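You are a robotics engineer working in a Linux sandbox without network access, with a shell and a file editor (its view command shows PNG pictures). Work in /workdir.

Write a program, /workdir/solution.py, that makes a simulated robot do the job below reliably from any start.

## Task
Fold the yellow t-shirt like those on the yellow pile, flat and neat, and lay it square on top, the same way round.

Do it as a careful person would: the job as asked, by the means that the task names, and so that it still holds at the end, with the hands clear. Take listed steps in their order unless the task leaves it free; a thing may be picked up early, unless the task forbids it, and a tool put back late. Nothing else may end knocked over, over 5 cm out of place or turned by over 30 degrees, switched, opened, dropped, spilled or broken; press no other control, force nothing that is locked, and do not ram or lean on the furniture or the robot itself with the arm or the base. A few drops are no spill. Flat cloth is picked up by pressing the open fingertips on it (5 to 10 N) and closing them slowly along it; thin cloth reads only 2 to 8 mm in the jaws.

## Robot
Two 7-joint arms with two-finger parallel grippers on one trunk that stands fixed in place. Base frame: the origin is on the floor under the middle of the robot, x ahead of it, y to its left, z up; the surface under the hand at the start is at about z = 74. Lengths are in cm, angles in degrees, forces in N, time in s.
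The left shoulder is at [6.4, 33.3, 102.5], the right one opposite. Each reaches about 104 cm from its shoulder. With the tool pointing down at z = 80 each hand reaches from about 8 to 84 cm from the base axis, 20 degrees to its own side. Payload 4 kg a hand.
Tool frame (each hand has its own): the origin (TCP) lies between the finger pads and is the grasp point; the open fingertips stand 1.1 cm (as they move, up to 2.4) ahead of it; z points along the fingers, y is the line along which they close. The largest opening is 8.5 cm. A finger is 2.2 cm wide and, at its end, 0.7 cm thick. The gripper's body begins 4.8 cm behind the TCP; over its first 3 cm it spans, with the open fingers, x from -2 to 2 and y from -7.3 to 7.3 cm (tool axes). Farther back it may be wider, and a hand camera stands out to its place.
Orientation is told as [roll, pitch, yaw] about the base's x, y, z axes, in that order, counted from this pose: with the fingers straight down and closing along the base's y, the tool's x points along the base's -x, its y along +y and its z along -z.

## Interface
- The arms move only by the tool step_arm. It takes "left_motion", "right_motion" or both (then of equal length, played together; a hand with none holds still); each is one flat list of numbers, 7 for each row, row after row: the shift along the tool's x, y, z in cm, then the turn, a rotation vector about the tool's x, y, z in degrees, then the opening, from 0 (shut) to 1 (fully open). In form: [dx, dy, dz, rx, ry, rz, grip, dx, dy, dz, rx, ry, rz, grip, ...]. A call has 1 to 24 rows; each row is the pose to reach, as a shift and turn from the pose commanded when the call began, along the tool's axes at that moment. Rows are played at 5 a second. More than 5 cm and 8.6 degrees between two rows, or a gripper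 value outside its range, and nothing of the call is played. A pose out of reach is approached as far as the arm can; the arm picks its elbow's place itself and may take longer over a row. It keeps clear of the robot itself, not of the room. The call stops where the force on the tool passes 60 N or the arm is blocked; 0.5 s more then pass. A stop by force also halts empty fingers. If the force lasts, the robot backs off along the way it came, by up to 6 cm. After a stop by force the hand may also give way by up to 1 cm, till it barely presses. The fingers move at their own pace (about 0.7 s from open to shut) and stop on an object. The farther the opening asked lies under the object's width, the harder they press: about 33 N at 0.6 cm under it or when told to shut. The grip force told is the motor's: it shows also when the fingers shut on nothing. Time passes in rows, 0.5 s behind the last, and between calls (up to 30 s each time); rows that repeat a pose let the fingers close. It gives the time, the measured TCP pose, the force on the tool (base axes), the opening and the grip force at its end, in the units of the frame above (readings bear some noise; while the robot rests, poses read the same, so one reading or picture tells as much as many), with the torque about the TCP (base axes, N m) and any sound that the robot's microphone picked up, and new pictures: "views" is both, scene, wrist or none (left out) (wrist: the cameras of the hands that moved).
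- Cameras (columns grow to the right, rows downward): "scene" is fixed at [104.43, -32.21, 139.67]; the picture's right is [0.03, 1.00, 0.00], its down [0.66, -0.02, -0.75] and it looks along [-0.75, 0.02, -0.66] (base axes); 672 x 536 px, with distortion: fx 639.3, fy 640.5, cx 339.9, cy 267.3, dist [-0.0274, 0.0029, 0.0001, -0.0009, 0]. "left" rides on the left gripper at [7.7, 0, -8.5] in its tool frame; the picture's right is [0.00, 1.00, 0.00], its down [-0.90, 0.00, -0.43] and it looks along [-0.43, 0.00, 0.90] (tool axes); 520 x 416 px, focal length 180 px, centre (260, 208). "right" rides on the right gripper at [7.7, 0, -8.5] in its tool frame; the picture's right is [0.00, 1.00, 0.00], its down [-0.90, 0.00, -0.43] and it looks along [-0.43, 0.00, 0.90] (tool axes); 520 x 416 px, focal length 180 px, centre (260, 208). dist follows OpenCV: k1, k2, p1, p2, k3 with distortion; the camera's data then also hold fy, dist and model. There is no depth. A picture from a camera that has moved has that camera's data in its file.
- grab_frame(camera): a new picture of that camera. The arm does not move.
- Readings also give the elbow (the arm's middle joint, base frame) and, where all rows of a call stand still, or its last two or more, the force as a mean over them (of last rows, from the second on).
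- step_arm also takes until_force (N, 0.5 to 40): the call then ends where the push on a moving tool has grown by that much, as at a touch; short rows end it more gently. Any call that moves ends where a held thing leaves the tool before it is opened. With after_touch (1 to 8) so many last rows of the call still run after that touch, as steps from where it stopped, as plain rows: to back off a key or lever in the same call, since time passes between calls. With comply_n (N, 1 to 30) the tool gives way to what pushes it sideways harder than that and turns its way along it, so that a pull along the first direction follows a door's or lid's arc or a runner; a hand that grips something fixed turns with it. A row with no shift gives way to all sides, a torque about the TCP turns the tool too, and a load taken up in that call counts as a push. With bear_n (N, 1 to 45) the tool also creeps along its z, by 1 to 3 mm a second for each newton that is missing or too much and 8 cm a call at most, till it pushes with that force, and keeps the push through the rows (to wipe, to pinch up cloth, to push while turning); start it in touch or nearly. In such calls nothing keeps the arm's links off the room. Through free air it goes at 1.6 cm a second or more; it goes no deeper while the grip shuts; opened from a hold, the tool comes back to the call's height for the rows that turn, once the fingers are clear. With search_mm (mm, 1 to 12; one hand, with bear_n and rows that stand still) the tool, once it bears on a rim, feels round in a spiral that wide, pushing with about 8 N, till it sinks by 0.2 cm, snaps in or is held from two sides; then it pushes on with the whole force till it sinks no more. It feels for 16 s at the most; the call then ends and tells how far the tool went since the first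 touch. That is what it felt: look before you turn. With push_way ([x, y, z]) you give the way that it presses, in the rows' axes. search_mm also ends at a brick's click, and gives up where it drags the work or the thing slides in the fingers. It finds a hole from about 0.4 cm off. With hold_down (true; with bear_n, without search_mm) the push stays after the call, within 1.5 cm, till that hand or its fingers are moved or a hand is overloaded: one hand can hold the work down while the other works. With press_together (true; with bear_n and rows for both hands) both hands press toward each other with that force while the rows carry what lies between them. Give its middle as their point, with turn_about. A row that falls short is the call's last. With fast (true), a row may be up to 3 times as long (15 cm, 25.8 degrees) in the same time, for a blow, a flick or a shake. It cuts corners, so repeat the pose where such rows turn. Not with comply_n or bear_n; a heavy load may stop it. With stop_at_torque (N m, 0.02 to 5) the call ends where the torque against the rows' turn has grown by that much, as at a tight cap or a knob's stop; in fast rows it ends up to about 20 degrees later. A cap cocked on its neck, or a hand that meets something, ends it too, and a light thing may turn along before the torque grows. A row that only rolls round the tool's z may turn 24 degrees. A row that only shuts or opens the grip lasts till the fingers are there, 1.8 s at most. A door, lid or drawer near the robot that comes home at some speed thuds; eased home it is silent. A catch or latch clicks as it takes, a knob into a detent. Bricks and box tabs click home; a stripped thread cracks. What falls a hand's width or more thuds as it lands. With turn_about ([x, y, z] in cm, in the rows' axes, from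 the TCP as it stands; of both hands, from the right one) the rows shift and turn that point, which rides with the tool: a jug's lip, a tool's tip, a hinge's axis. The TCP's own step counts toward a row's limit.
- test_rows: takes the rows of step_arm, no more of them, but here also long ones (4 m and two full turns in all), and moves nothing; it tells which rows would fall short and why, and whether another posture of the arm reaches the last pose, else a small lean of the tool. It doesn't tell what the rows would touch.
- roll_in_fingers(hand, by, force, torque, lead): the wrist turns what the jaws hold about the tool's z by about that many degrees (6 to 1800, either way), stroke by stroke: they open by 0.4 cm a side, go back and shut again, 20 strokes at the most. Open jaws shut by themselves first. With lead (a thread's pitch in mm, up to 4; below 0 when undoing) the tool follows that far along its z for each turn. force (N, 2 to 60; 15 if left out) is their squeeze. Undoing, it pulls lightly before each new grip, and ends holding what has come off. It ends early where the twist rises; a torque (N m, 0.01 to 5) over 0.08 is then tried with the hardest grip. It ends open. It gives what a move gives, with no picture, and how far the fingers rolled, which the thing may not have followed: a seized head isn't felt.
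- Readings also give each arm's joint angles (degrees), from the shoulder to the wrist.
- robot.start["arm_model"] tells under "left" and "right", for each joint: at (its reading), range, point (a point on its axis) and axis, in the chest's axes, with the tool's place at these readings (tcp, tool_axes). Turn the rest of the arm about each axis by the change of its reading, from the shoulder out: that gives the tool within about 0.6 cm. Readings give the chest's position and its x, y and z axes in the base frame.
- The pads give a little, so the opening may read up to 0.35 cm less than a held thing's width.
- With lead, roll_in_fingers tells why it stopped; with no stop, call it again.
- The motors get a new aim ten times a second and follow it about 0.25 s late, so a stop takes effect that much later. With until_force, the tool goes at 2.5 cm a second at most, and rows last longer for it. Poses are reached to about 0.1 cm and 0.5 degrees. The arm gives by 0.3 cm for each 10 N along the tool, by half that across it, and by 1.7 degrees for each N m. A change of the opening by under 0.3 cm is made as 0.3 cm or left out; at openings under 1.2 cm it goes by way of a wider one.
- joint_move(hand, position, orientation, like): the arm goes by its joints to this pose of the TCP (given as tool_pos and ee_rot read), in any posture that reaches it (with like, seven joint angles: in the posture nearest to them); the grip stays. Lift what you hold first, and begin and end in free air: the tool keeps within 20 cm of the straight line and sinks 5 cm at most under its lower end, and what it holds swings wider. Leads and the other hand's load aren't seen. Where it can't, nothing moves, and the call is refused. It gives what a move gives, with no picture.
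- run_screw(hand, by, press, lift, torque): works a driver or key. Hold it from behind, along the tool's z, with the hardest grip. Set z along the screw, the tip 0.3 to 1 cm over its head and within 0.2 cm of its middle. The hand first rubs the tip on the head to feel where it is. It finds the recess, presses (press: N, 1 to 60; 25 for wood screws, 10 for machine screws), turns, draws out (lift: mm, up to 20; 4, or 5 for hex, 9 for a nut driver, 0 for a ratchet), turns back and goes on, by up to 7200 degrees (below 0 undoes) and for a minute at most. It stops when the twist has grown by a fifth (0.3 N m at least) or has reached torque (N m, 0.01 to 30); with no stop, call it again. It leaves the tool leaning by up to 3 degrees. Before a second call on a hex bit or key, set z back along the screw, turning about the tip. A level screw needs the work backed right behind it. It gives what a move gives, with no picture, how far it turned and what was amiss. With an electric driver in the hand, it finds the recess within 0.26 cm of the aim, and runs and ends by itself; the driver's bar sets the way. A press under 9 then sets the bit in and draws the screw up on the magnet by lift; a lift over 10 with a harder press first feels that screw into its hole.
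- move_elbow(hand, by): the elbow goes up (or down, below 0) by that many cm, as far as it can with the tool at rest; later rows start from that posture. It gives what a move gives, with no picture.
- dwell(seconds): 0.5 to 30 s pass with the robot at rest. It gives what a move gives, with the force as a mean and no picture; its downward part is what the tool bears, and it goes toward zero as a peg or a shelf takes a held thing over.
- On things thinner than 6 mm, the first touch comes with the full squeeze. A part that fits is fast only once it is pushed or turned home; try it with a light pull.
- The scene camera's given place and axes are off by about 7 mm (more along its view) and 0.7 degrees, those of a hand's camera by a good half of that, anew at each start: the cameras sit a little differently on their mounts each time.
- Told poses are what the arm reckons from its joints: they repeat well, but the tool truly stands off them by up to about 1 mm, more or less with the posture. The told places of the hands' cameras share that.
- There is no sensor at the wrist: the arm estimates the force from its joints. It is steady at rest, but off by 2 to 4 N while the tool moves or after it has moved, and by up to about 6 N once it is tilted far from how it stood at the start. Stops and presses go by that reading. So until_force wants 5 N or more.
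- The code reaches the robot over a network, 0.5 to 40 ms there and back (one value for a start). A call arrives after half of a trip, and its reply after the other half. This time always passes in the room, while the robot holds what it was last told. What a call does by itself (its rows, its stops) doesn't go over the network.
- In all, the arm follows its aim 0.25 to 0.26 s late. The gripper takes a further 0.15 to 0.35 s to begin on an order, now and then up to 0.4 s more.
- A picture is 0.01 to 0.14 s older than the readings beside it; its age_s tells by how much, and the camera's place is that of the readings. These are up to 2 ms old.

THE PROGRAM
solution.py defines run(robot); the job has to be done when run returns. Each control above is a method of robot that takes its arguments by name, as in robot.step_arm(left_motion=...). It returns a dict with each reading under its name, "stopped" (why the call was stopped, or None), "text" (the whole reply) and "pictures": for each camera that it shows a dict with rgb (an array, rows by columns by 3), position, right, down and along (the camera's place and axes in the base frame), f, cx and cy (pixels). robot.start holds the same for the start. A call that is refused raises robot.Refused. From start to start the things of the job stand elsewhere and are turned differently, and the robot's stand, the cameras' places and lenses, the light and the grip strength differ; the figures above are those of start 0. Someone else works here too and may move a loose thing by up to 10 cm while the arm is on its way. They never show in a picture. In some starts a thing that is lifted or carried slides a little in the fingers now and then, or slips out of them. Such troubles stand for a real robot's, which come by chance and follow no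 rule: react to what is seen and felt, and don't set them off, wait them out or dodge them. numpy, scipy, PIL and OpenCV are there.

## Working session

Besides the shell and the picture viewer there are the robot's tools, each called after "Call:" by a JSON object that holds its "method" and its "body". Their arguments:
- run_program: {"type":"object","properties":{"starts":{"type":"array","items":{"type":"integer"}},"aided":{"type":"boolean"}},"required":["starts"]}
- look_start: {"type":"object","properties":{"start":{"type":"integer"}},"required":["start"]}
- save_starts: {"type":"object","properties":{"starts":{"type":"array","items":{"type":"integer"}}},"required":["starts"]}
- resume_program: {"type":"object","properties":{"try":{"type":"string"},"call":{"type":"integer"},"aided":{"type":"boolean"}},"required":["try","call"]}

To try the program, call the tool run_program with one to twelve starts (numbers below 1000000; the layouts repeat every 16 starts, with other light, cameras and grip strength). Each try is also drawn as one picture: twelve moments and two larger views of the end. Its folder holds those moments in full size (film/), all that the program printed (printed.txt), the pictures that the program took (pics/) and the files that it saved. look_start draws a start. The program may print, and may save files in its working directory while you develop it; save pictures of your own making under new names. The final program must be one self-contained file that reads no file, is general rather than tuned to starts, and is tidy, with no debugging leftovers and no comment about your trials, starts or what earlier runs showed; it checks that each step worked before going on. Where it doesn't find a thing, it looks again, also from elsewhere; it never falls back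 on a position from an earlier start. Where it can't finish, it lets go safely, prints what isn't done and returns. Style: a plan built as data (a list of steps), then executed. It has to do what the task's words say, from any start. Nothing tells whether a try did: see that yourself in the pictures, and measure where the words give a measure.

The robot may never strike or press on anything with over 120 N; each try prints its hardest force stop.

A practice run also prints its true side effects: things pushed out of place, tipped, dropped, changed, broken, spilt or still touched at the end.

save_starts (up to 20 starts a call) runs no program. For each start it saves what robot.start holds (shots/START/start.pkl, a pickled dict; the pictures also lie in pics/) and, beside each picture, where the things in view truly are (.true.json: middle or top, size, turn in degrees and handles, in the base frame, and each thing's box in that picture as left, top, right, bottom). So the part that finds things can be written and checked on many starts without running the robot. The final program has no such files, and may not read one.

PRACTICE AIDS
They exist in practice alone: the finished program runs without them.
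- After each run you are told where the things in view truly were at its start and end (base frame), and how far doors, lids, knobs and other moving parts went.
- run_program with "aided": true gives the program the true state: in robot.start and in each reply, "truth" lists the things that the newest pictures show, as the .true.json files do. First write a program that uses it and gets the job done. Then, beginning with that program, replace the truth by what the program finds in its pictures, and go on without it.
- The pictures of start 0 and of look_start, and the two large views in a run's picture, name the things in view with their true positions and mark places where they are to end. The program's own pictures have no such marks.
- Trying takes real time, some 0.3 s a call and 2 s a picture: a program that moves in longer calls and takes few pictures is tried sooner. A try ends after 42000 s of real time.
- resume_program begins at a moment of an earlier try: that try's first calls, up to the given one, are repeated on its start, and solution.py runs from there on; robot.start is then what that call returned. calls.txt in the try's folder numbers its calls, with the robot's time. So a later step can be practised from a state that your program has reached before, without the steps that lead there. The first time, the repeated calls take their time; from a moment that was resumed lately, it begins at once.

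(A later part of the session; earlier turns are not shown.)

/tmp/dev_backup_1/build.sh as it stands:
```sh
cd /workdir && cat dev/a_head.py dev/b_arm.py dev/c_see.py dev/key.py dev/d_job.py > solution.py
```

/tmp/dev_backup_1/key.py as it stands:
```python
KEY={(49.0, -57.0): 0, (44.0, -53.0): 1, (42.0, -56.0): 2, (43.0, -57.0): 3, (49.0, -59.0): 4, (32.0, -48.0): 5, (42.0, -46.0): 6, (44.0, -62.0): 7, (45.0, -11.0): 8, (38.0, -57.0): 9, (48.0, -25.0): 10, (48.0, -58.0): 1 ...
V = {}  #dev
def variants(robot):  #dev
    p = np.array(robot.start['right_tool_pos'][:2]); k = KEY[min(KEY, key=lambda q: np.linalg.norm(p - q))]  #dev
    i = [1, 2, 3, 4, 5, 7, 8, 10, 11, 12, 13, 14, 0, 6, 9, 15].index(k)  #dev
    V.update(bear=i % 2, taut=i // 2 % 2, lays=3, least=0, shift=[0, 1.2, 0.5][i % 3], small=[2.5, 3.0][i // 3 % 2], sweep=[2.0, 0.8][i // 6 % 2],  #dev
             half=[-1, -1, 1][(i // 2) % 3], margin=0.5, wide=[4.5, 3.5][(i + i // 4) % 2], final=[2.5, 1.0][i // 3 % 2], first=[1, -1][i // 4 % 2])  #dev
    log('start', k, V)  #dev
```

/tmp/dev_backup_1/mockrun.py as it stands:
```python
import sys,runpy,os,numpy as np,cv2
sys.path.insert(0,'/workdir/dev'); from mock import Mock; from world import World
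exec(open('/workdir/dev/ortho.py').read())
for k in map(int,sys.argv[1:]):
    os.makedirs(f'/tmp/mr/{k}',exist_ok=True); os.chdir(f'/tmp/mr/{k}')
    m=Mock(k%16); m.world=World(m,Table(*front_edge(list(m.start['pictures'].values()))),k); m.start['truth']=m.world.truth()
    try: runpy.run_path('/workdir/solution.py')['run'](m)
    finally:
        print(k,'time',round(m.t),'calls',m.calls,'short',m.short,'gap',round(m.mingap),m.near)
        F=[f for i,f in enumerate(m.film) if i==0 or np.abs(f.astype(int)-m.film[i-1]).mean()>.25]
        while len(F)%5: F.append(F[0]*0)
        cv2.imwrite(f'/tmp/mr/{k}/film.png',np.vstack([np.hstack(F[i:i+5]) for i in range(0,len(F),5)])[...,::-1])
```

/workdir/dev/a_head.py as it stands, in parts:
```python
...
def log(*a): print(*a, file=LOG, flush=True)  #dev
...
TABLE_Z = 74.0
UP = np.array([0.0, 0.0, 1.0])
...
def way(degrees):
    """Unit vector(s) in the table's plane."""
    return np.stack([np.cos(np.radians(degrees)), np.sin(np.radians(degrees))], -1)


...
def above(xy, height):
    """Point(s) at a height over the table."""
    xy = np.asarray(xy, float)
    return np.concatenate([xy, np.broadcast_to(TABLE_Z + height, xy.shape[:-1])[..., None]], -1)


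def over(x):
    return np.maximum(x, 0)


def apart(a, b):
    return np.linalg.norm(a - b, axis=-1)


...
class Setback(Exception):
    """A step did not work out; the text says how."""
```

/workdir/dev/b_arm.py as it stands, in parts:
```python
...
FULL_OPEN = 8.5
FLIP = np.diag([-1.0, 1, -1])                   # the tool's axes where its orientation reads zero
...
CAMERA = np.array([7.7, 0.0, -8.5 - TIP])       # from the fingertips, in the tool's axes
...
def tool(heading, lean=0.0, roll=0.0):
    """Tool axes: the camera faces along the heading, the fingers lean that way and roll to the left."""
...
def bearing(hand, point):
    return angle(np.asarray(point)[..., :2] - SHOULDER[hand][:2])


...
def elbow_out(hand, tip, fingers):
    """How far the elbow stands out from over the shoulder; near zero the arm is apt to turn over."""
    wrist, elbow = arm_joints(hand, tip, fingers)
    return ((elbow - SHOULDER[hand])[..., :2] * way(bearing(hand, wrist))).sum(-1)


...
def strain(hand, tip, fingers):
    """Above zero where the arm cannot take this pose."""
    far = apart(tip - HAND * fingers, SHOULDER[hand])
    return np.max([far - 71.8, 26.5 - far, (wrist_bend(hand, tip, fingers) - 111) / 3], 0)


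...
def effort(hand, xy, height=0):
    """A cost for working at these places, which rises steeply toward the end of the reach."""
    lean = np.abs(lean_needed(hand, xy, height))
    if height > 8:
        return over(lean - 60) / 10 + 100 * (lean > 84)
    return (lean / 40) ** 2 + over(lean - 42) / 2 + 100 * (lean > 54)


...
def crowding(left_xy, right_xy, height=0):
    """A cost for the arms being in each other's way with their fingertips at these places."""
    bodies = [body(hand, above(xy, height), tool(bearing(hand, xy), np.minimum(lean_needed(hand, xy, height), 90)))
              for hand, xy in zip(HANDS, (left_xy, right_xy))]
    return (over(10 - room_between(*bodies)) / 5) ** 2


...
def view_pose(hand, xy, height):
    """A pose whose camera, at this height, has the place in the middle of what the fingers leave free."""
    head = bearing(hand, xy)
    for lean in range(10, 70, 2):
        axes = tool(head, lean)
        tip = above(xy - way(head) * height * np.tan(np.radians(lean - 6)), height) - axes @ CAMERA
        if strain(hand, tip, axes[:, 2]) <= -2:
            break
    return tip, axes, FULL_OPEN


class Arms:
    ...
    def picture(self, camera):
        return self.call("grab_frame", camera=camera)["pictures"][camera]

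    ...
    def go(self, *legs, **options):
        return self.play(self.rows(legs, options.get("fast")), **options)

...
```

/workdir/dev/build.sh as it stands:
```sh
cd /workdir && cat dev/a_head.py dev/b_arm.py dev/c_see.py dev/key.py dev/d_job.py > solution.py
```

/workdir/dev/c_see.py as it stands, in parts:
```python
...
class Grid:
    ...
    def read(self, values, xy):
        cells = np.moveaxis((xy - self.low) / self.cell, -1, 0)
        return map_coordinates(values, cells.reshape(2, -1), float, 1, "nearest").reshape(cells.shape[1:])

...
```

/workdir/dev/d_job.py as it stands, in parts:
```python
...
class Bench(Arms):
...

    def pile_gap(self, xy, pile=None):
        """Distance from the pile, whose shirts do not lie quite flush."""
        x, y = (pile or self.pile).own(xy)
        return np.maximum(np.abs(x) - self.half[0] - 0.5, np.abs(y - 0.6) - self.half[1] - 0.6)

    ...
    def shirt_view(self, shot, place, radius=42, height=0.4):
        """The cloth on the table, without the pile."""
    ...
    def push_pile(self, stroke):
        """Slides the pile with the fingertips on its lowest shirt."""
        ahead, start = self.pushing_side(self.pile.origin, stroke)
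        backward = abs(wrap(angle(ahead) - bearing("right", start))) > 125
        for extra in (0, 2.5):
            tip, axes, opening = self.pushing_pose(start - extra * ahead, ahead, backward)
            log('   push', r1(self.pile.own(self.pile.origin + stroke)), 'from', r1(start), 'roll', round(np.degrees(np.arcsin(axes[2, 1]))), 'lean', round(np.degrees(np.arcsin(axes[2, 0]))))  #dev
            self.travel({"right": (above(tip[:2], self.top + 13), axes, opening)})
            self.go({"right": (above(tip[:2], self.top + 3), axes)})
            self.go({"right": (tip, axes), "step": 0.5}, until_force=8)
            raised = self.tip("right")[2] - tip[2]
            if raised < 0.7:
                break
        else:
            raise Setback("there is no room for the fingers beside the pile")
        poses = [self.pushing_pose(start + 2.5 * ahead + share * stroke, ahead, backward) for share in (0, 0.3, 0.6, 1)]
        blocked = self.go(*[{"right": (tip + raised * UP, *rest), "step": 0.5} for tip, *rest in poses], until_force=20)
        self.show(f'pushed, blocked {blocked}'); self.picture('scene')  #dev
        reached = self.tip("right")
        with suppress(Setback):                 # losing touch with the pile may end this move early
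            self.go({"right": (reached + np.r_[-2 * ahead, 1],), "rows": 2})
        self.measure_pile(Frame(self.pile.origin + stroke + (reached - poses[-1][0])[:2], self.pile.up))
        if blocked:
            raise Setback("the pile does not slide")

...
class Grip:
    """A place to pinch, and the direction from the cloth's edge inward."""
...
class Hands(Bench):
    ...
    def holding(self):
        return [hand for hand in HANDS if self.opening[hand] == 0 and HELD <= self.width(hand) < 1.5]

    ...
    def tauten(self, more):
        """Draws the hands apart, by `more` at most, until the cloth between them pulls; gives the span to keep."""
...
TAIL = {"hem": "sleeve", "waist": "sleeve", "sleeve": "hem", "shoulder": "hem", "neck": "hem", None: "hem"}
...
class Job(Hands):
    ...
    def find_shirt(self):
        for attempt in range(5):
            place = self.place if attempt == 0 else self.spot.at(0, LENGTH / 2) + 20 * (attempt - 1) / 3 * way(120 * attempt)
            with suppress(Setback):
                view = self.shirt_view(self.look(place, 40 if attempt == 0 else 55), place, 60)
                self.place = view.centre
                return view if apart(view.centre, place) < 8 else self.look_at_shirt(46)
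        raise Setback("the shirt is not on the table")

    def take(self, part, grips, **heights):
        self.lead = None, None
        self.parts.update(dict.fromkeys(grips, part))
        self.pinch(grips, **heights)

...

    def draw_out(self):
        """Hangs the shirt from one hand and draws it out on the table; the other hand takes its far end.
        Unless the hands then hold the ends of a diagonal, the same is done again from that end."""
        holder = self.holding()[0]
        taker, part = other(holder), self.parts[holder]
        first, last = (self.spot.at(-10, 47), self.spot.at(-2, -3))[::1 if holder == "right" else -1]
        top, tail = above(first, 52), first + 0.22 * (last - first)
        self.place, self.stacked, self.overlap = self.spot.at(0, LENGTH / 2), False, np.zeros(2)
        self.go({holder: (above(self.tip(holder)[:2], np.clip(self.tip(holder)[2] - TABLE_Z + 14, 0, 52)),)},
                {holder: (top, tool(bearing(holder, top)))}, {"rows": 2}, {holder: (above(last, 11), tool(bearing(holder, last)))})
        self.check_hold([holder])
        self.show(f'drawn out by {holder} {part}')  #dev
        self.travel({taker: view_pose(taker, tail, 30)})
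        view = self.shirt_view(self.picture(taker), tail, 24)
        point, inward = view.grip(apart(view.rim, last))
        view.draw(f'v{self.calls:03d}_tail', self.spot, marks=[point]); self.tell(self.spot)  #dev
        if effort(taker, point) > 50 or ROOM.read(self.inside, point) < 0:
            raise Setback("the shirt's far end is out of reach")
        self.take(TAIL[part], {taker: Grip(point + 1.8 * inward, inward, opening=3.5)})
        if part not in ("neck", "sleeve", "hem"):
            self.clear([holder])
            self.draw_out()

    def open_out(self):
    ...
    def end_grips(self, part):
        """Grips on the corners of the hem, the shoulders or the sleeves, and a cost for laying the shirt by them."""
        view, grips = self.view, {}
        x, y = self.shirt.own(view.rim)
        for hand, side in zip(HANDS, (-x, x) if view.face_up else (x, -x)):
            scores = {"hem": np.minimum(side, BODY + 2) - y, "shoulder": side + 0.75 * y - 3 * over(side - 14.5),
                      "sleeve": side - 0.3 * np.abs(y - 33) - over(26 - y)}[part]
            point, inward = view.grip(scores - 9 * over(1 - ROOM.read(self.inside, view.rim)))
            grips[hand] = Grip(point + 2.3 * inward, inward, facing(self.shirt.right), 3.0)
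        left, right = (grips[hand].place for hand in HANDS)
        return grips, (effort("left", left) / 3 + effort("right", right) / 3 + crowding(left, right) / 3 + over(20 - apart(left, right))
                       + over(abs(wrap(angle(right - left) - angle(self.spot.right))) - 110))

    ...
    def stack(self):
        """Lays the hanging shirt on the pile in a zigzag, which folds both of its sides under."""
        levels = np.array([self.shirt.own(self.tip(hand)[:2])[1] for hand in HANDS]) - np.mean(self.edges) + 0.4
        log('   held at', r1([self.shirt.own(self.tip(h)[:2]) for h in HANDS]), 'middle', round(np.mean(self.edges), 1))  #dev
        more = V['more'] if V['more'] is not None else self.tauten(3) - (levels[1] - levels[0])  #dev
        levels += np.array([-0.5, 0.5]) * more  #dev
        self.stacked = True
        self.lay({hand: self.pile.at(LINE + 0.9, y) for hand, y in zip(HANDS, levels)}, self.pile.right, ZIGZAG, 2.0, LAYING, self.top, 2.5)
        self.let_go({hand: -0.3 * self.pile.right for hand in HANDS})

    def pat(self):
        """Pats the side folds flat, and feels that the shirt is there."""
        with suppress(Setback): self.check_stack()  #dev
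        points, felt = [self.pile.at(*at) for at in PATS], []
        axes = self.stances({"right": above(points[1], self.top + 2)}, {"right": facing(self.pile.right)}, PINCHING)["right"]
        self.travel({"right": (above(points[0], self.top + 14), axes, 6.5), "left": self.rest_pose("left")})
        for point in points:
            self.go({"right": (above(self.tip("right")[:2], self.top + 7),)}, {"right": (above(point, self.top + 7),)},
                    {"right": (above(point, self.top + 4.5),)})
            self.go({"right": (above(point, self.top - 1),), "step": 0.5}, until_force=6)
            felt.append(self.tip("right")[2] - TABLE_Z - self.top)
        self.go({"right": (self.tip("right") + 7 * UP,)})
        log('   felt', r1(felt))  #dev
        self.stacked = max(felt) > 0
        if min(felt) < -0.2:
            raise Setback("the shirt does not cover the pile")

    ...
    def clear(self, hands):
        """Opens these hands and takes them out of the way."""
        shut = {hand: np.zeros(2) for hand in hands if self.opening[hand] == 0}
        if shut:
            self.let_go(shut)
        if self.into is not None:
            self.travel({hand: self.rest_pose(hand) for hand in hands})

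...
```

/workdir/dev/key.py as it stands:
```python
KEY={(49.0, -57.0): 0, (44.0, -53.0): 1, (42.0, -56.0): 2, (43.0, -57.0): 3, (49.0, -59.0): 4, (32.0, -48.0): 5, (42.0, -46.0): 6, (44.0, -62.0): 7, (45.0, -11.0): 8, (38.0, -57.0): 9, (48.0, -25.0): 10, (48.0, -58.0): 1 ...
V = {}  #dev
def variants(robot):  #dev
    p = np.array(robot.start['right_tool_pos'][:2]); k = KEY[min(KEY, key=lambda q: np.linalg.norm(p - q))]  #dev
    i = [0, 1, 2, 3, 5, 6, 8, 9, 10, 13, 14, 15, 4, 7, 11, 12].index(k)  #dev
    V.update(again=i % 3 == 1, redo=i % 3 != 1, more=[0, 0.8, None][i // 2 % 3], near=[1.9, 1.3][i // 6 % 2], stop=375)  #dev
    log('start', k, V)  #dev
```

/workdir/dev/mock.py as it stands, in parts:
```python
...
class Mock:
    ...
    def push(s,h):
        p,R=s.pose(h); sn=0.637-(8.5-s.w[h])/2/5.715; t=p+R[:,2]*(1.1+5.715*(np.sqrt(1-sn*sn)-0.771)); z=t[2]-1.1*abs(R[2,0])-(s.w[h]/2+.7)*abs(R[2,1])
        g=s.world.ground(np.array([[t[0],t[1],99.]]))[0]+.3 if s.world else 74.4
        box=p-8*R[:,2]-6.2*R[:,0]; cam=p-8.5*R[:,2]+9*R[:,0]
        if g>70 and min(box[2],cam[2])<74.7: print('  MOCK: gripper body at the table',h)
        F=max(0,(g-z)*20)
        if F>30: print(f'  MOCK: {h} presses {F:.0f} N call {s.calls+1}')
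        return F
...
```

```bash
cd /workdir; python3 - <<'EOF'
def edit(f,*pairs):
    s=open(f).read()
    for a,b in pairs:
        assert s.count(a)==1,(a,s.count(a))
        s=s.replace(a,b)
    open(f,'w').write(s)
open('dev/ed.py','w').write('''def edit(f,*pairs):
    s=open(f).read()
    for a,b in pairs:
        assert s.count(a)==1,(a,s.count(a))
        s=s.replace(a,b)
    open(f,'w').write(s)
def cut(f,a,b,new):
    s=open(f).read(); i=s.index(a); j=s.index(b,i) if b else len(s)
    open(f,'w').write(s[:i]+new+s[j:])
''')
edit('dev/b_arm.py',("""    head = bearing(hand, xy)
    for lean in range(10, 70, 2):
        axes = tool(head, lean)
        tip = above(xy - way(head) * height * np.tan(np.radians(lean - 6)), height) - axes @ CAMERA
        if strain(hand, tip, axes[:, 2]) <= -2:
            break
    return tip, axes, FULL_OPEN
""","""    head, leans = bearing(hand, xy), np.arange(-2, 70, 2)
    axes = tool(head, leans)
    tips = above(xy - np.outer(height * np.tan(np.radians(leans - 6)), way(head)), height) - axes @ CAMERA
    best = np.argmin(100 * over(strain(hand, tips, axes[..., 2]) + 2) + 3 * over(7 - elbow_out(hand, tips, axes[..., 2])) + np.abs(leans - 10))
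    return tips[best], axes[best], FULL_OPEN
"""))
edit('dev/d_job.py',("""        raise Setback("the shirt is not on the table")""","""        self.stacked = self.edges is not None
        raise Setback("the shirt is not on the table")"""),
("""            felt.append(self.tip("right")[2] - TABLE_Z - self.top)""","""            felt.append(self.tip("right")[2] + 0.55 - TABLE_Z - self.top)   # open fingers are a little shorter"""),
("""max(felt) > 0
        if min(felt) < -0.2:""","""max(felt) > 0.5
        if min(felt) < 0.3:"""))
edit('dev/mock.py',("        box=p-8*R","        if s.world and g>80 and (np.linalg.norm(s.world.P[s.world.P[:,2]>80,:2]-t[:2],axis=1)<4).any(): g+=1.2\n        box=p-8*R"))
EOF
bash dev/build.sh; cat > dev/mall.sh <<'EOF'
cd /workdir
(OMP_NUM_THREADS=1 python3 dev/mockrun.py 0 1 2 3 4 5 6 7 > /tmp/o1 2>&1 & OMP_NUM_THREADS=1 python3 dev/mockrun.py 8 9 10 11 12 13 14 15 > /tmp/o2 2>&1; wait); cat /tmp/o1 /tmp/o2 | grep -v "joint_move" | uniq -w 22 | cut -c1-150
for k in $(seq 0 15); do echo $k $(grep -ho "early.*" /tmp/mr/$k/log.txt) pushes $(grep -c "   push " /tmp/mr/$k/log.txt) swings $(grep -c "   swing " /tmp/mr/$k/log.txt) $(grep "TIGHT\|FLIP" /tmp/mr/$k/log.txt | sed 's/TIGHT /T/'); done
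EOF
time bash dev/mall.sh
```

```text
Could not check the shirt on the pile: the shirt does not lie neatly on the pile.
Could not spread the shirt face up: the shirt does not come to lie flat.
0 time 383 calls 292 short 0 gap 14 {}
Could not check the shirt on the pile: the shirt does not lie neatly on the pile.
1 time 381 calls 291 short 0 gap 15 {}
Could not check the shirt on the pile: the shirt does not lie neatly on the pile.
Could not spread the shirt face up: the shirt does not come to lie flat.
2 time 403 calls 301 short 0 gap 13 {185: 13}
Could not check the shirt on the pile: the shirt does not lie neatly on the pile.
Could not spread the shirt face up: the shirt does not come to lie flat.
3 time 405 calls 301 short 0 gap 13 {}
Could not check the shirt on the pile: the shirt does not lie neatly on the pile.
Could not spread the shirt face up: the shirt does not come to lie flat.
4 time 405 calls 302 short 0 gap 16 {}
Could not check the shirt on the pile: the shirt does not lie neatly on the pile.
5 time 380 calls 295 short 0 gap 14 {}
Could not check the shirt on the pile: the shirt does not lie neatly on the pile.
Could not draw the shirt out: no cloth is in view.
Could not spread the shirt face up: the shirt does not lie open.
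6 time 381 calls 275 short 0 gap 17 {}
Could not check the shirt on the pile: the shirt does not lie neatly on the pile.
Could not spread the shirt face up: the shirt does not lie open.
7 time 389 calls 281 short 0 gap 13 {}
Could not check the shirt on the pile: the shirt does not lie neatly on the pile.
Could not draw the shirt out: no cloth is in view.
Could not spread the shirt face up: the shirt does not come to lie flat.
8 time 382 calls 272 short 0 gap 16 {}
Could not check the shirt on the pile: the shirt does not lie neatly on the pile.
9 time 386 calls 292 short 0 gap 16 {}
Could not check the shirt on the pile: the shirt does not lie neatly on the pile.
Could not draw the shirt out: no cloth is in view.
Could not check the shirt on the pile: the shirt does not lie neatly on the pile.
Could not draw the shirt out: no cloth is in view.
10 time 380 calls 287 short 0 gap 16 {}
Could not check the shirt on the pile: the shirt does not lie neatly on the pile.
Could not spread the shirt face up: the shirt does not lie open.
11 time 400 calls 301 short 0 gap 15 {}
Could not check the shirt on the pile: the shirt does not lie neatly on the pile.
Could not spread the shirt face up: the shirt does not lie open.
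12 time 384 calls 281 short 0 gap 13 {}
Could not check the shirt on the pile: the shirt does not lie neatly on the pile.
The shirt lies folded on the pile.
13 time 345 calls 260 short 0 gap 13 {185: 13}
Could not check the shirt on the pile: the shirt does not lie neatly on the pile.
14 time 381 calls 283 short 0 gap 15 {}
Could not check the shirt on the pile: the shirt does not lie neatly on the pile.
15 time 381 calls 289 short 0 gap 11 {184: 13, 189: 12, 190: 11, 191: 11}
0 early 0.0 late 0.5 pushes 0 swings 0 T137 3.4 T138 3.4 T175 3.1 T176 -5.7 T177 2.1 T256 3.1 T257 3.2 T259 2.9 T260 2.9
1 early 0.0 late 0.5 pushes 1 swings 0 T154 3.3 T155 3.5 T157 3.2 T158 3.2 T196 -0.6
2 early 0.0 late 0.5 pushes 1 swings 0 T143 2.6 T144 2.8 T145 3.2 T146 2.5 T147 2.5 T179 2.1 T180 3.2 T184 1.7 T185 -5.7 T186 1.7 T268 3.4 T269 3.4
3 early 0.0 late 4.4 pushes 1 swings 0 T143 3.0 T144 3.1 T146 2.8 T147 2.8 T179 2.8 T184 2.2 T185 -4.5 T186 2.8 T265 3.0 T266 3.1 T268 2.8 T269 2.8
4 early 0.0 late 0.5 pushes 1 swings 0 T144 2.8 T145 2.9 T146 3.4 T147 2.6 T148 2.6 T186 -1.0 T269 3.5 T270 3.5
5 early 0.0 late 5.1 pushes 1 swings 0 T100 3.4 T106 2.6 T107 0.4 T108 1.9 T156 2.7 T157 2.9 T158 3.4 T159 2.6 T160 2.6 T198 -0.9 T224 3.5 T230 2.7 T231 0.5 T232 2.0 T280 3.1 T281 3.2 T283 3.0 T284 3.0
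6 early 0.0 late 0.5 pushes 0 swings 0
7 early 0.0 late 0.5 pushes 1 swings 0 T100 1.6 T101 3.3 T106 1.9 T154 2.9 T155 3.0 T157 2.8 T158 2.8
8 early 2.1 late 100.4 pushes 1 swings 0
9 early 0.0 late 0.5 pushes 1 swings 0 T155 3.1 T156 3.2 T158 2.9 T159 2.9 T197 -1.4
10 early 0.5 late 1.1 pushes 0 swings 0
11 early 0.0 late 0.5 pushes 1 swings 0 T143 3.1 T144 3.2 T146 2.9 T147 2.9 T185 0.9
12 early 0.0 late 2.8 pushes 1 swings 0 T89 1.6 T90 3.3 T95 1.8 T143 3.0 T144 3.2 T146 2.9 T147 2.9
13 early 0.0 late 0.5 pushes 2 swings 0 T146 3.4 T147 3.4 T179 2.8 T184 2.2 T185 -5.9 T186 1.2
14 early 7.0 late 0.8 pushes 3 swings 0 T107 1.6 T207 -0.8 T249 1.6 T250 3.3
15 early 0.0 late 47.8 pushes 1 swings 2 T148 3.3 T149 3.4 T151 3.2 T152 3.2 T184 1.3 T185 2.2 T189 0.1 T190 -7.0 T191 -0.6
real	7m40.293s
user	14m37.875s
sys	0m2.379s
```

```bash
cd /workdir; for k in 0 15; do grep -A22 -m1 "SETBACK" /tmp/mr/$k/log.txt | grep -v truth | cut -c1-170; echo; done; grep -B12 -A3 "TIGHT 107" /tmp/mr/5/log.txt | grep -v truth| cut -c1-170;  grep -B6 -A3 "TIGHT 107" /tmp/mr/14/log.txt | grep -v truth| cut -c1-170; grep -B10 -A10 -m1 "no cloth is in view" /tmp/mr/6/log.txt | cut -c1-250
```

```text
   SETBACK the shirt does not lie neatly on the pile
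[118] setback t=148.4 
    l: [53.3, 11.1, 106.0] head -25 lean 12 roll 0 F[0, 0, 0] w8.5 q[29, 19, 7, 77, -3, 72, 3] 
    r: [39.6, -53.9, 103.2] head -32 lean 2 roll -0 F[0, 0, 0] w8.5 q[-27, 11, 6, 93, -1, 74, 2]
== clear the working place t=149.3 call 120
== pick up the shirt t=149.3 call 120
   pinch right at [41.2, -61.9, 81.7] head -39 lean 0 shift 0.0 touch (-0.41, np.float64(10.4)) F 0 13.4 width 0.46 t=156.3
== draw the shirt out t=158.0 call 128
[130] drawn out by right None t=166.5 
    l: [53.3, 11.1, 106.0] head -25 lean 12 roll 0 F[0, 0, 0] w8.5 q[28, 19, 5, 77, -2, 72, 2] 
    r: [50.2, -44.7, 85.0] head -15 lean 0 roll 0 F[0, 0, 0] w0.46 q[-12, 31, 4, 99, -3, 50, 2]
   TIGHT 137 3.4
   pinch left at [57.2, -35.7, 75.1] head -83 lean 40 shift 0.0 touch (-0.43, np.float64(9.5)) F 0 15.1 width 0.46 t=173.7
   TIGHT 138 3.4
[141] drawn out by left hem t=183.6 
    l: [86.7, -9.5, 85.0] head -28 lean 37 roll 0 F[0, 0, 0] w0.46 q[28, 72, 2, 25, -2, 46, 1] 
    r: [32.2, -78.1, 106.0] head -60 lean 12 roll 0 F[0, 0, 0] w8.5 q[-47, 20, 19, 78, -8, 72, 6]
   pinch right at [58.9, -38.8, 74.4] head -6 lean 0 shift 0.0 touch (-0.43, np.float64(9.4)) F 0 12.4 width 0.46 t=190.4
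== open the shirt out t=190.4 call 149
   tauten 40.4 -> 46.4 taut True F [0, 0, 0] [0, 0, 0] w 0.46 0.46
   best frame cost 1.2

   SETBACK the shirt does not lie neatly on the pile
[132] setback t=175.8 
    l: [53.5, 11.5, 106.0] head -24 lean 12 roll 0 F[0, 0, 0] w8.5 q[29, 19, 8, 78, -3, 71, 3] 
    r: [36.4, -54.0, 103.7] head -35 lean -2 roll 0 F[0, 0, 0] w8.5 q[-30, 10, 6, 93, -1, 79, 1]
== clear the working place t=176.7 call 134
== pick up the shirt t=176.7 call 134
   pinch right at [34.9, -60.4, 81.7] head -44 lean 0 shift 0.0 touch (-0.41, np.float64(10.3)) F 0 13.3 width 0.46 t=183.9
== draw the shirt out t=185.6 call 142
[144] drawn out by right None t=194.0 
    l: [53.5, 11.5, 106.0] head -24 lean 12 roll 0 F[0, 0, 0] w8.5 q[28, 19, 6, 77, -2, 71, 2] 
    r: [46.4, -46.9, 85.0] head -19 lean 0 roll 0 F[0, 0, 0] w0.46 q[-16, 28, 5, 105, -3, 47, 3]
   TIGHT 148 3.3
   TIGHT 149 3.4
   TIGHT 151 3.2
   pinch left at [54.3, -38.8, 75.1] head -86 lean 40 shift 0.0 touch (-0.42, np.float64(9.4)) F 0 15.0 width 0.46 t=201.2
   TIGHT 152 3.2
[155] drawn out by left hem t=211.1 
    l: [82.5, -11.4, 85.0] head -30 lean 32 roll 0 F[0, 0, 0] w0.46 q[30, 71, 2, 24, -2, 53, 1] 
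    r: [32.6, -77.9, 106.0] head -60 lean 12 roll 0 F[0, 0, 0] w8.5 q[-47, 20, 19, 78, -8, 72, 6]
   pinch right at [54.7, -34.4, 74.4] head -2 lean 0 shift 0.0 touch (-0.42, np.float64(9.4)) F 0 12.4 width 0.46 t=217.9
== open the shirt out t=217.9 call 163

== bring the pile in reach of both hands t=136.9 call 94
== take the halved shirt t=138.0 call 97
[99] t=139.2 HALVED near 21.0 far [42.0, 42.1, 42.2, 42.0] sides [15.8, 15.9] crooked 0.04 wrinkles 0.00 print 101
   TIGHT 100 3.4
   pinch left at [59.7, -38.7, 75.3] head -25 lean 40 shift 0.8 touch (-0.42, np.float64(4.8)) F 0 10.9 width 0.46 t=145.4
   pinch right at [77.2, -37.0, 74.7] head 4 lean 10 shift 0.0 touch (-0.43, np.float64(4.4)) F 0 9.1 width 0.46 t=145.4
== fold the shirt's sides onto the pile t=145.4 call 105
   held at [[-7.9, 23.9], [-7.5, 41.1]] middle 32.5
   TIGHT 106 2.6
   TIGHT 107 0.4
   tauten 17.3 -> 17.9 taut True F [0, 0, 0] [0, 0, 0] w 0.46 0.46
   TIGHT 108 1.9
[111] zigzag t=151.3 
[99] t=143.1 HALVED near 21.0 far [42.1, 42.2, 42.3, 42.2] sides [15.7, 16.0] crooked 0.06 wrinkles 0.00 print 103
   pinch left at [59.8, -40.6, 75.3] head -34 lean 40 shift 1.2 touch (-0.43, np.float64(4.9)) F 0 11.0 width 0.46 t=149.3
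   pinch right at [77.4, -35.4, 74.7] head 15 lean 10 shift 0.0 touch (-0.43, np.float64(4.4)) F 0 9.1 width 0.46 t=149.3
== fold the shirt's sides onto the pile t=149.3 call 105
   held at [[-7.8, 23.6], [-7.5, 41.1]] middle 32.5
   TIGHT 107 1.6
   tauten 17.5 -> 18.1 taut True F [0, 0, 0] [0, 0, 0] w 0.46 0.46
[111] zigzag t=155.0 
    l: [32.1, -47.8, 114.2] head -73 lean 38 roll 45 F[0, 0, 0] w0.46 q[40, 48, -44, 64, -24, 19, 10] 
[120] setback t=151.5 
    l: [53.7, 12.0, 106.0] head -24 lean 12 roll 0 F[0, 0, 0] w8.5 q[25, 19, 2, 77, -1, 71, 1] 
    r: [45.2, -56.5, 102.3] head -31 lean 10 roll 0 F[0, 0, 0] w8.5 q[-36, 14, -7, 92, 2, 64, -2]
== clear the working place t=152.4 call 122
== pick up the shirt t=152.4 call 122
   pinch right at [53.3, -66.9, 81.7] head -36 lean 0 shift 0.0 touch (-0.41, np.float64(10.2)) F 0 13.2 width 0.46 t=159.5
== draw the shirt out t=161.2 call 130
[132] drawn out by right None t=169.6 
    l: [53.7, 12.0, 106.0] head -24 lean 12 roll 0 F[0, 0, 0] w8.5 q[25, 19, 2, 77, -1, 71, 1] 
    r: [58.6, -48.2, 85.0] head -16 lean 0 roll 0 F[0, 0, 0] w0.46 q[-14, 41, 4, 79, -3, 60, 2]
   SETBACK no cloth is in view
[134] setback t=170.9 
    l: [69.7, -8.3, 91.4] head -33 lean 18 roll 0 F[0, 0, 0] w8.5 q[33, 55, 0, 42, 0, 65, 0] 
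    r: [58.6, -48.2, 85.0] head -16 lean 0 roll 0 F[0, 0, 0] w0.46 q[-14, 41, 4, 79, -3, 60, 2]
== draw the shirt out t=172.2 call 136
[138] drawn out by right None t=180.1 
    l: [53.7, 12.0, 106.0] head -24 lean 12 roll 0 F[0, 0, 0] w8.5 q[24, 19, 1, 77, 0, 71, 1] 
    r: [58.6, -48.3, 85.0] head -16 lean 0 roll 0 F[0, 0, 0] w0.46 q[-14, 41, 5, 79, -4, 60, 3]
   SETBACK no cloth is in view
[140] setback t=181.4 
    l: [69.6, -8.4, 91.4] head -33 lean 18 roll 0 F[0, 0, 0] w8.5 q[32, 55, -1, 42, 1, 65, 0] 
```

```bash
cd /workdir; grep -B14 -A5 "TIGHT 176" /tmp/mr/0/log.txt | grep -v truth| cut -c1-170; echo;  grep -B12 -A5 "TIGHT 196" /tmp/mr/1/log.txt | grep -v truth| cut -c1-170; echo; grep -B8 -A8 "TIGHT 184" /tmp/mr/15/log.txt | grep -v truth| cut -c1-170
```

```text
   corner left False [3.8, 23.5] 35.5 effort 0.5
   pinch left at [60.3, -36.0, 74.9] head -52 lean 30 shift 0.0 touch (-0.43, np.float64(9.4)) F 0 14.4 width 0.46 t=210.2
   tauten 33.7 -> 35.7 taut True F [0, 0, 0] [0, 0, 0] w 0.46 0.46
[165] laid, turn -19 t=220.6 
    l: [74.2, -9.1, 75.3] head -71 lean 22 roll -0 F[0, 0, 0] w0.46 q[23, 75, -11, 30, -6, 60, 49] 
    r: [94.2, -37.8, 75.4] head -15 lean 32 roll 0 F[0, 0, 0] w0.46 q[1, 76, 7, 29, 3, 43, -17]
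== spread the shirt face up t=222.5 call 167
[169] t=224.5 FLAT top 0.98 max 3.5 low 1.57 wrinkles 0.00 area 1313 print 0 at [-0.8, 22.3] middle [0.6, 17.0] turn -105
   holds [('hem', np.float64(2.3), [[14.4, 7.9], [-14.3, 1.8]]), ('shoulder', np.float64(63.1), [[13.4, 38.6], [-13.9, 34.0]])]
   pinch left at [50.3, -27.6, 75.1] head -24 lean 40 shift 0.3 touch (-0.43, np.float64(10.1)) F 0 15.7 width 0.46 t=230.9
   pinch right at [75.2, -11.3, 74.7] head 20 lean 20 shift 1.0 touch (-0.43, np.float64(10.3)) F 0 14.7 width 0.46 t=230.9
   TIGHT 175 3.1
   TIGHT 176 -5.7
   tauten 29.3 -> 30.0 taut True F [0, 0, 0] [0, 0, 0] w 0.46 0.46
   TIGHT 177 2.1
[178] laid, turn -86 t=241.5 
    l: [48.3, -30.6, 75.2] head -106 lean 16 roll 0 F[0, 0, 0] w0.46 q[48, 74, -11, 30, -3, 68, 57] 
    r: [65.2, -54.7, 74.9] head -65 lean 0 roll 0 F[0, 0, 0] w0.46 q[-18, 59, 4, 62, -4, 59, -43]

   corner left False [1.3, 23.7] 33.1 effort 0.6
   pinch left at [56.0, -39.8, 74.9] head -56 lean 30 shift 0.0 touch (-0.42, np.float64(9.3)) F 0 14.3 width 0.46 t=242.9
   tauten 31.6 -> 36.3 taut True F [0, 0, 0] [0, 0, 0] w 0.46 0.46
[185] laid, turn -3 t=253.7 
    l: [67.8, -12.8, 75.1] head -58 lean 12 roll 0 F[0, 0, 0] w0.46 q[34, 72, -4, 32, -2, 65, 25] 
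    r: [90.9, -39.9, 75.4] head 14 lean 28 roll -0 F[0, 0, 0] w0.46 q[-11, 75, -8, 32, -5, 48, 27]
== spread the shirt face up t=255.6 call 187
[189] t=257.5 FLAT top 0.84 max 2.9 low 1.55 wrinkles 0.00 area 1392 print 0 at [-0.7, 22.6] middle [0.3, 17.6] turn -104
   holds [('hem', np.float64(1.3), [[14.8, 6.8], [-13.8, 2.3]]), ('shoulder', np.float64(63.1), [[13.4, 38.6], [-13.8, 37.2]])]
   pinch left at [44.7, -32.7, 75.1] head -99 lean 40 shift 1.5 touch (-0.42, np.float64(10.0)) F 0 15.6 width 0.46 t=263.8
   pinch right at [68.3, -15.4, 74.4] head 26 lean -2 shift 1.0 touch (-0.42, np.float64(11.0)) F 0 14.1 width 0.46 t=263.8
   TIGHT 196 -0.6
   tauten 28.0 -> 29.4 taut True F [0, 0, 0] [0, 0, 0] w 0.46 0.46
[198] laid, turn -86 t=274.7 
    l: [44.6, -37.2, 75.3] head -101 lean 22 roll 0 F[0, 0, 0] w0.46 q[52, 75, -12, 29, -6, 61, 50] 
    r: [63.2, -59.0, 74.9] head -59 lean 0 roll 0 F[0, 0, 0] w0.46 q[-23, 59, 2, 63, -2, 59, -33]
[201] t=278.6 FLAT top 0.50 max 1.7 low 0.43 wrinkles 0.02 area 1562 print 97 at [-0.0, 27.3] middle [0.6, 21.9] turn 0

   tauten 34.4 -> 36.4 taut True F [0, 0, 0] [0, 0, 0] w 0.46 0.46
[179] laid, turn -21 t=248.4 
    l: [69.7, -10.8, 75.2] head -77 lean 16 roll 0 F[0, 0, 0] w0.46 q[28, 74, -8, 30, -4, 66, 49] 
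    r: [90.5, -40.0, 75.3] head 2 lean 24 roll 0 F[0, 0, 0] w0.46 q[-6, 76, -2, 27, -1, 53, 8]
== spread the shirt face up t=250.3 call 181
[183] t=252.3 FLAT top 0.56 max 1.7 low 0.79 wrinkles 0.00 area 1375 print 0 at [-0.9, 22.2] middle [0.5, 16.7] turn -105
   holds [('hem', np.float64(1.3), [[13.2, 7.3], [-13.8, 2.0]]), ('shoulder', np.float64(63.1), [[13.4, 38.0], [-13.5, 37.7]])]
   TIGHT 184 1.3
   TIGHT 185 2.2
   pinch left at [46.9, -28.8, 74.9] head -27 lean 30 shift 0.7 touch (-0.43, np.float64(10.2)) F 0 15.2 width 0.46 t=258.3
   pinch right at [70.0, -13.8, 74.5] head 21 lean 10 shift 1.2 touch (-0.43, np.float64(12.0)) F 0 15.7 width 0.46 t=258.3
   TIGHT 189 0.1
   TIGHT 190 -7.0
   tauten 26.7 -> 28.1 taut True F [0, 0, 0] [0, 0, 0] w 0.46 0.46
   TIGHT 191 -0.6
[192] laid, turn -84 t=269.1 
```

```bash
cd /workdir; python3 - <<'EOF'
exec(open('dev/ed.py').read())
edit('dev/d_job.py',("view = self.shirt_view(self.picture(taker), tail, 24)","view = self.shirt_view(self.picture(taker), tail, 36)"),
("""        self.take(TAIL[part], {taker: Grip(point + 1.8 * inward, inward, opening=3.5)})
        if part not in ("neck", "sleeve", "hem"):
            self.clear([holder])
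            self.draw_out()
""","""        again = part not in ("neck", "sleeve", "hem") or apart(point, last) < 29
        log('   tail', round(apart(point, last), 1), again)  #dev
        if again:
            self.clear([holder])
        self.take(TAIL[part], {taker: Grip(point + 1.8 * inward, inward, opening=3.5)})
        if again:
            self.draw_out(tries - 1)
"""),
("    def draw_out(self):","    def draw_out(self, tries=3):"),
("""        holder = self.holding()[0]
""","""        if not tries:
            raise Setback("the shirt does not hang out to its length")
        holder = self.holding()[0]
"""),
("""(effort("left", left) / 3 + effort("right", right) / 3 + crowding(left, right) / 3 + over(20 - apart(left, right))
                       + over(abs""","""(effort("left", left) / 3 + effort("right", right) / 3 + 3 * max(crowding(left, right, height) for height in (0, 11))
                       + over(20 - apart(left, right)) + over(abs"""),
("""        more = V['more'] if V['more'] is not None else self.tauten(3) - (levels[1] - levels[0])  #dev
        levels += np.array([-0.5, 0.5]) * more  #dev
""","""        levels += np.array([-0.5, 0.5]) * V['more']  #dev
"""))
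edit('dev/key.py',("[0, 0.8, None]","[0, 0.6, 1.2]"))
EOF
bash dev/build.sh; (OMP_NUM_THREADS=1 python3 dev/mockrun.py 6 15 > /tmp/o1 2>&1 & OMP_NUM_THREADS=1 python3 dev/mockrun.py 10 1 > /tmp/o2 2>&1; wait); cat /tmp/o1 /tmp/o2 | cut -c1-150; for k in 6 15 10 1; do echo "-- $k"; grep "TIGHT\|SETB\|tail\|holds\|corner [lr]\|FLAT\|felt\|lead" /tmp/mr/$k/log.txt | sed 's/np.float64//g'| cut -c1-150; done
```

```text
Could not check the shirt on the pile: the shirt does not lie neatly on the pile.
Could not spread the shirt face up: the shirt does not come to lie flat.
Could not check the shirt on the pile: the shirt does not lie neatly on the pile.
6 time 377 calls 290 short 0 gap 17 {}
  MOCK: joint_move right
Could not check the shirt on the pile: the shirt does not lie neatly on the pile.
Could not spread the shirt face up: the shirt does not come to lie flat.
  MOCK: joint_move right
Could not check the shirt on the pile: the shirt does not lie neatly on the pile.
15 time 392 calls 295 short 0 gap 18 {}
Could not check the shirt on the pile: the shirt does not lie neatly on the pile.
Could not spread the shirt face up: the shirt does not come to lie flat.
Could not check the shirt on the pile: the shirt does not lie neatly on the pile.
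10 time 377 calls 290 short 0 gap 15 {}
Could not check the shirt on the pile: the shirt does not lie neatly on the pile.
Could not spread the shirt face up: the shirt does not come to lie flat.
Could not check the shirt on the pile: the shirt does not lie neatly on the pile.
1 time 392 calls 301 short 0 gap 16 {}
-- 6
   lead neck False
   tail 46.7 False
   corner right True [12.5, 25.9] 28.3 effort 0.0
[47] t=66.7 FLAT top 0.49 max 1.7 low 0.42 wrinkles 0.02 area 1559 print 97 at [-0.0, 27.3] middle [-0.1, 24.8] turn -0
   holds [('shoulder', (1.1), [[-13.4, 39.2], [13.5, 39.2]]), ('hem', (0.6), [[-14.1, 0.9], [14.0, 1.2]])]
[59] t=87.9 FLAT top 0.49 max 1.7 low 0.43 wrinkles 0.02 area 1558 print 97 at [0.1, 27.2] middle [-1.2, 22.2] turn 0
   felt [1.4, 1.4, 1.4, 1.4]
   SETBACK the shirt does not lie neatly on the pile
   tail 12.9 True
   tail 32.5 False
   corner left False [0.7, 22.0] 31.1 effort 0.4
[169] t=228.5 FLAT top 0.53 max 1.4 low 0.83 wrinkles 0.00 area 1442 print 0 at [-0.8, 22.2] middle [0.3, 17.3] turn -104
   holds [('hem', (25.0), [[14.4, 5.5], [-13.8, 2.0]]), ('shoulder', (63.3), [[13.6, 38.2], [-13.6, 37.7]])]
   SETBACK the shirt does not come to lie flat
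   lead sleeve True
   tail 48.3 False
   corner left False [4.7, 32.1] 43.4 effort 0.1
[209] t=284.3 FLAT top 0.50 max 1.6 low 0.41 wrinkles 0.02 area 1560 print 96 at [-0.0, 27.2] middle [0.8, 23.1] turn -0
   holds [('hem', (0.2), [[-13.9, 1.1], [14.2, 1.0]]), ('shoulder', (0.6), [[-13.6, 39.0], [13.5, 39.0]])]
[221] t=305.0 FLAT top 0.51 max 1.7 low 0.42 wrinkles 0.02 area 1558 print 95 at [0.1, 27.3] middle [-1.1, 23.6] turn -0
   felt [1.4, 1.4, 1.0, 1.0]
   SETBACK the shirt does not lie neatly on the pile
-- 15
   lead neck False
   tail 46.9 False
   corner right True [10.7, 27.4] 30.5 effort 0.0
[57] t=89.1 FLAT top 0.50 max 1.7 low 0.41 wrinkles 0.02 area 1564 print 100 at [-0.2, 27.3] middle [0.2, 24.5] turn -0
   holds [('shoulder', (0.2), [[-13.6, 39.1], [13.5, 39.0]]), ('hem', (0.0), [[-13.9, 1.2], [14.0, 1.2]])]
[69] t=109.8 FLAT top 0.49 max 1.6 low 0.44 wrinkles 0.02 area 1568 print 99 at [-0.0, 27.2] middle [-0.8, 23.4] turn -0
   felt [1.4, 1.4, 1.4, 1.4]
   SETBACK the shirt does not lie neatly on the pile
   tail 14.9 True
   tail 41.9 False
   corner left False [0.9, 25.0] 34.0 effort 0.6
[181] t=250.3 FLAT top 0.98 max 2.5 low 1.93 wrinkles 0.00 area 1333 print 0 at [-1.3, 22.9] middle [-0.8, 17.1] turn -112
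   holds [('hem', (24.8), [[12.5, 9.4], [-12.5, 2.3]]), ('shoulder', (63.1), [[11.5, 41.0], [-13.8, 36.8]])]
   SETBACK the shirt does not come to lie flat
   lead sleeve True
   tail 48.5 False
   corner left False [2.3, 29.1] 39.5 effort 0.4
[221] t=306.4 FLAT top 0.49 max 1.6 low 0.41 wrinkles 0.02 area 1566 print 98 at [-0.0, 27.3] middle [-0.7, 21.6] turn -0
   holds [('hem', (0.1), [[-14.1, 1.1], [13.9, 0.9]]), ('shoulder', (0.2), [[-13.6, 39.1], [13.4, 38.9]])]
[233] t=327.1 FLAT top 0.50 max 1.7 low 0.40 wrinkles 0.02 area 1566 print 99 at [-0.1, 27.2] middle [-0.3, 23.1] turn -0
   felt [1.4, 1.4, 1.4, 1.4]
   SETBACK the shirt does not lie neatly on the pile
-- 10
   lead neck False
   tail 46.5 False
   corner right True [12.6, 25.9] 28.1 effort 0.0
[47] t=66.7 FLAT top 0.47 max 1.6 low 0.40 wrinkles 0.02 area 1561 print 98 at [0.0, 27.3] middle [-0.3, 24.3] turn -0
   holds [('shoulder', (5.6), [[-13.6, 38.9], [13.6, 39.1]]), ('hem', (7.4), [[-14.1, 1.2], [13.9, 1.1]])]
[59] t=87.9 FLAT top 0.49 max 1.7 low 0.44 wrinkles 0.02 area 1563 print 98 at [0.0, 27.4] middle [-0.5, 23.2] turn -0
   felt [1.4, 1.4, 1.4, 1.0]
   SETBACK the shirt does not lie neatly on the pile
   tail 15.9 True
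   tail 42.3 False
   corner left False [0.0, 26.8] 34.6 effort 0.0
[169] t=225.7 FLAT top 0.69 max 2.5 low 1.48 wrinkles 0.00 area 1340 print 0 at [-0.8, 22.8] middle [0.1, 18.0] turn -106
   holds [('hem', (29.4), [[14.5, 7.4], [-13.4, 2.5]]), ('shoulder', (43.6), [[14.1, 37.1], [-13.4, 37.8]])]
   SETBACK the shirt does not come to lie flat
   lead sleeve True
   tail 49.7 False
   corner left False [4.7, 31.9] 43.3 effort 0.0
[209] t=281.6 FLAT top 0.45 max 1.6 low 0.42 wrinkles 0.02 area 1562 print 97 at [0.1, 27.3] middle [1.3, 22.9] turn -0
   holds [('hem', (5.6), [[-14.1, 1.1], [14.0, 0.9]]), ('shoulder', (6.3), [[-13.5, 39.0], [13.5, 39.0]])]
   TIGHT 216 3.4
[221] t=303.7 FLAT top 0.48 max 1.6 low 0.41 wrinkles 0.02 area 1562 print 98 at [0.1, 27.3] middle [-1.0, 23.6] turn -0
   felt [1.4, 1.0, 1.4, 1.4]
   SETBACK the shirt does not lie neatly on the pile
-- 1
   lead neck False
   tail 46.8 True
   tail 49.8 False
   corner left False [2.6, 29.0] 39.7 effort 0.3
[67] t=97.8 FLAT top 0.52 max 1.7 low 0.48 wrinkles 0.02 area 1560 print 99 at [0.0, 27.4] middle [2.8, 22.1] turn 0
   holds [('hem', (0.6), [[-14.0, 1.0], [14.0, 0.9]]), ('shoulder', (0.3), [[-13.4, 39.0], [13.6, 38.9]])]
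[79] t=118.7 FLAT top 0.51 max 1.6 low 0.43 wrinkles 0.02 area 1560 print 98 at [-0.0, 27.2] middle [-0.6, 23.7] turn -0
   felt [1.4, 1.4, 1.0, 1.0]
   SETBACK the shirt does not lie neatly on the pile
   tail 14.5 True
   tail 39.9 False
   corner left False [0.3, 27.5] 34.9 effort 0.5
[189] t=253.9 FLAT top 0.54 max 1.5 low 0.53 wrinkles 0.00 area 1420 print 0 at [-0.4, 21.9] middle [0.8, 17.2] turn -103
   holds [('hem', (16.3), [[13.9, 4.7], [-14.1, 2.4]]), ('shoulder', (63.1), [[13.5, 38.0], [-13.3, 37.4]])]
   SETBACK the shirt does not come to lie flat
   lead sleeve True
   tail 47.6 False
   corner left False [4.9, 31.2] 42.9 effort 0.2
[229] t=310.0 FLAT top 0.53 max 1.8 low 0.44 wrinkles 0.02 area 1562 print 97 at [0.0, 27.3] middle [0.5, 23.0] turn 0
   holds [('hem', (0.6), [[-14.2, 1.2], [13.9, 1.1]]), ('shoulder', (0.2), [[-13.5, 39.2], [13.5, 39.1]])]
[241] t=331.1 FLAT top 0.51 max 1.6 low 0.44 wrinkles 0.02 area 1560 print 99 at [-0.1, 27.3] middle [-0.9, 23.6] turn -0
   felt [1.4, 1.4, 1.4, 1.4]
   SETBACK the shirt does not lie neatly on the pile
```

```bash
cd /workdir; python3 - <<'EOF'
exec(open('dev/ed.py').read())
edit('dev/d_job.py',("""        again = part not in ("neck", "sleeve", "hem") or apart(point, last) < 29
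""","""        bundled = apart(point, last) < 29
        again = bundled or part not in ("neck", "sleeve", "hem")
"""),
("self.take(TAIL[part], {taker","self.take(None if bundled else TAIL[part], {taker"),
("tries=3","tries=4"),
("""        with suppress(Setback):                 # losing touch with the pile may end this move early
            self.go({"right": (reached + np.r_[-2 * ahead, 1],), "rows": 2})
""","""        self.back_off(np.r_[-2 * ahead, 1])
"""),
("""    def pile_gap(self""","""    def back_off(self, shift):
        with suppress(Setback):                 # losing touch may end this move early
            self.go({"right": (self.tip("right") + shift,), "rows": 2})

    def pile_gap(self"""),
("""   # open fingers are a little shorter
        self.go({"right": (self.tip("right") + 7 * UP,)})""","""   # open fingers are a little shorter
            self.back_off(5 * UP)
        self.go({"right": (self.tip("right") + 4 * UP,)})"""))
edit('dev/key.py',("[0, 1, 2, 3, 5, 6, 8, 9, 10, 13, 14, 15, 4, 7, 11, 12]","[2, 3, 4, 5, 7, 8, 9, 10, 11, 12, 14, 15, 0, 1, 6, 13]"))
EOF
bash dev/build.sh; (OMP_NUM_THREADS=1 python3 dev/mockrun.py 8 > /tmp/o1 2>&1 & OMP_NUM_THREADS=1 python3 dev/mockrun.py 14 > /tmp/o2 2>&1; wait); cat /tmp/o1 /tmp/o2 | cut -c1-150; for k in 8 14; do echo "-- $k"; grep "start\|TIGHT\|SETB\|tail\|corner [lr]\|FLAT\|felt\|lead\|Trace" /tmp/mr/$k/log.txt | sed 's/np.float64//g'| cut -c1-150; done; mkdir -p dev/old12; cp dev/[a-d]_*.py dev/key.py dev/old12
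```

```text
Could not check the shirt on the pile: the shirt does not lie neatly on the pile.
Could not spread the shirt face up: the shirt does not come to lie flat.
Could not check the shirt on the pile: the shirt does not lie neatly on the pile.
8 time 412 calls 311 short 0 gap 16 {}
Could not check the shirt on the pile: the shirt does not lie neatly on the pile.
Could not check the shirt on the pile: the shirt does not lie neatly on the pile.
14 time 380 calls 286 short 0 gap 17 {}
-- 8
start 8 {'again': False, 'redo': True, 'more': 1.2, 'near': 1.9, 'stop': 375}
   lead neck False
   tail 46.3 False
   corner right True [11.3, 27.9] 30.4 effort 0.0
[57] t=87.3 FLAT top 0.48 max 1.6 low 0.43 wrinkles 0.02 area 1556 print 99 at [0.0, 27.5] middle [0.5, 24.3] turn -0
[69] t=109.0 FLAT top 0.47 max 1.6 low 0.40 wrinkles 0.02 area 1545 print 99 at [-0.0, 27.4] middle [-0.9, 22.7] turn -0
   felt [1.5, 1.4, 1.8, 1.5]
   SETBACK the shirt does not lie neatly on the pile
   tail 18.0 True
   tail 41.9 True
   tail 49.4 False
   corner right False [1.7, 22.5] 31.5 effort 0.0
[194] t=269.7 FLAT top 1.65 max 3.6 low 4.19 wrinkles 0.00 area 1031 print 0 at [1.3, 23.3] middle [-2.3, 19.6] turn 7
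   SETBACK the shirt does not come to lie flat
   lead sleeve True
   tail 48.3 False
   corner left False [3.7, 23.4] 35.7 effort 0.0
[234] t=323.3 FLAT top 1.03 max 2.8 low 3.04 wrinkles 0.02 area 1223 print 92 at [0.3, 28.8] middle [-1.9, 17.2] turn -103
[247] t=347.0 FLAT top 0.46 max 1.7 low 0.43 wrinkles 0.01 area 1553 print 98 at [-0.0, 27.4] middle [0.1, 21.5] turn -0
   felt [1.4, 1.4, 1.5, 1.8]
   SETBACK the shirt does not lie neatly on the pile
-- 14
start 14 {'again': True, 'redo': False, 'more': 1.2, 'near': 1.3, 'stop': 375}
   lead neck False
   tail 46.9 True
   tail 49.6 False
   corner left False [-0.4, 26.2] 35.6 effort 0.9
[58] t=83.5 FLAT top 0.48 max 1.6 low 0.43 wrinkles 0.01 area 1560 print 99 at [0.1, 27.2] middle [2.8, 22.4] turn -0
   felt [1.4, 1.4, 1.0, 1.4]
   SETBACK the shirt does not lie neatly on the pile
   tail 14.1 True
   tail 45.2 True
   tail 50.5 False
   corner right False [0.6, 31.1] 39.5 effort 0.0
[201] t=277.3 FLAT top 0.66 max 2.7 low 0.33 wrinkles 0.02 area 1406 print 100 at [-0.2, 28.4] middle [1.2, 20.6] turn -93
[213] t=299.7 FLAT top 0.50 max 1.7 low 0.43 wrinkles 0.02 area 1559 print 98 at [0.0, 27.2] middle [-0.6, 22.6] turn 0
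   felt [1.4, 1.4, 1.4, 1.4]
   SETBACK the shirt does not lie neatly on the pile
```

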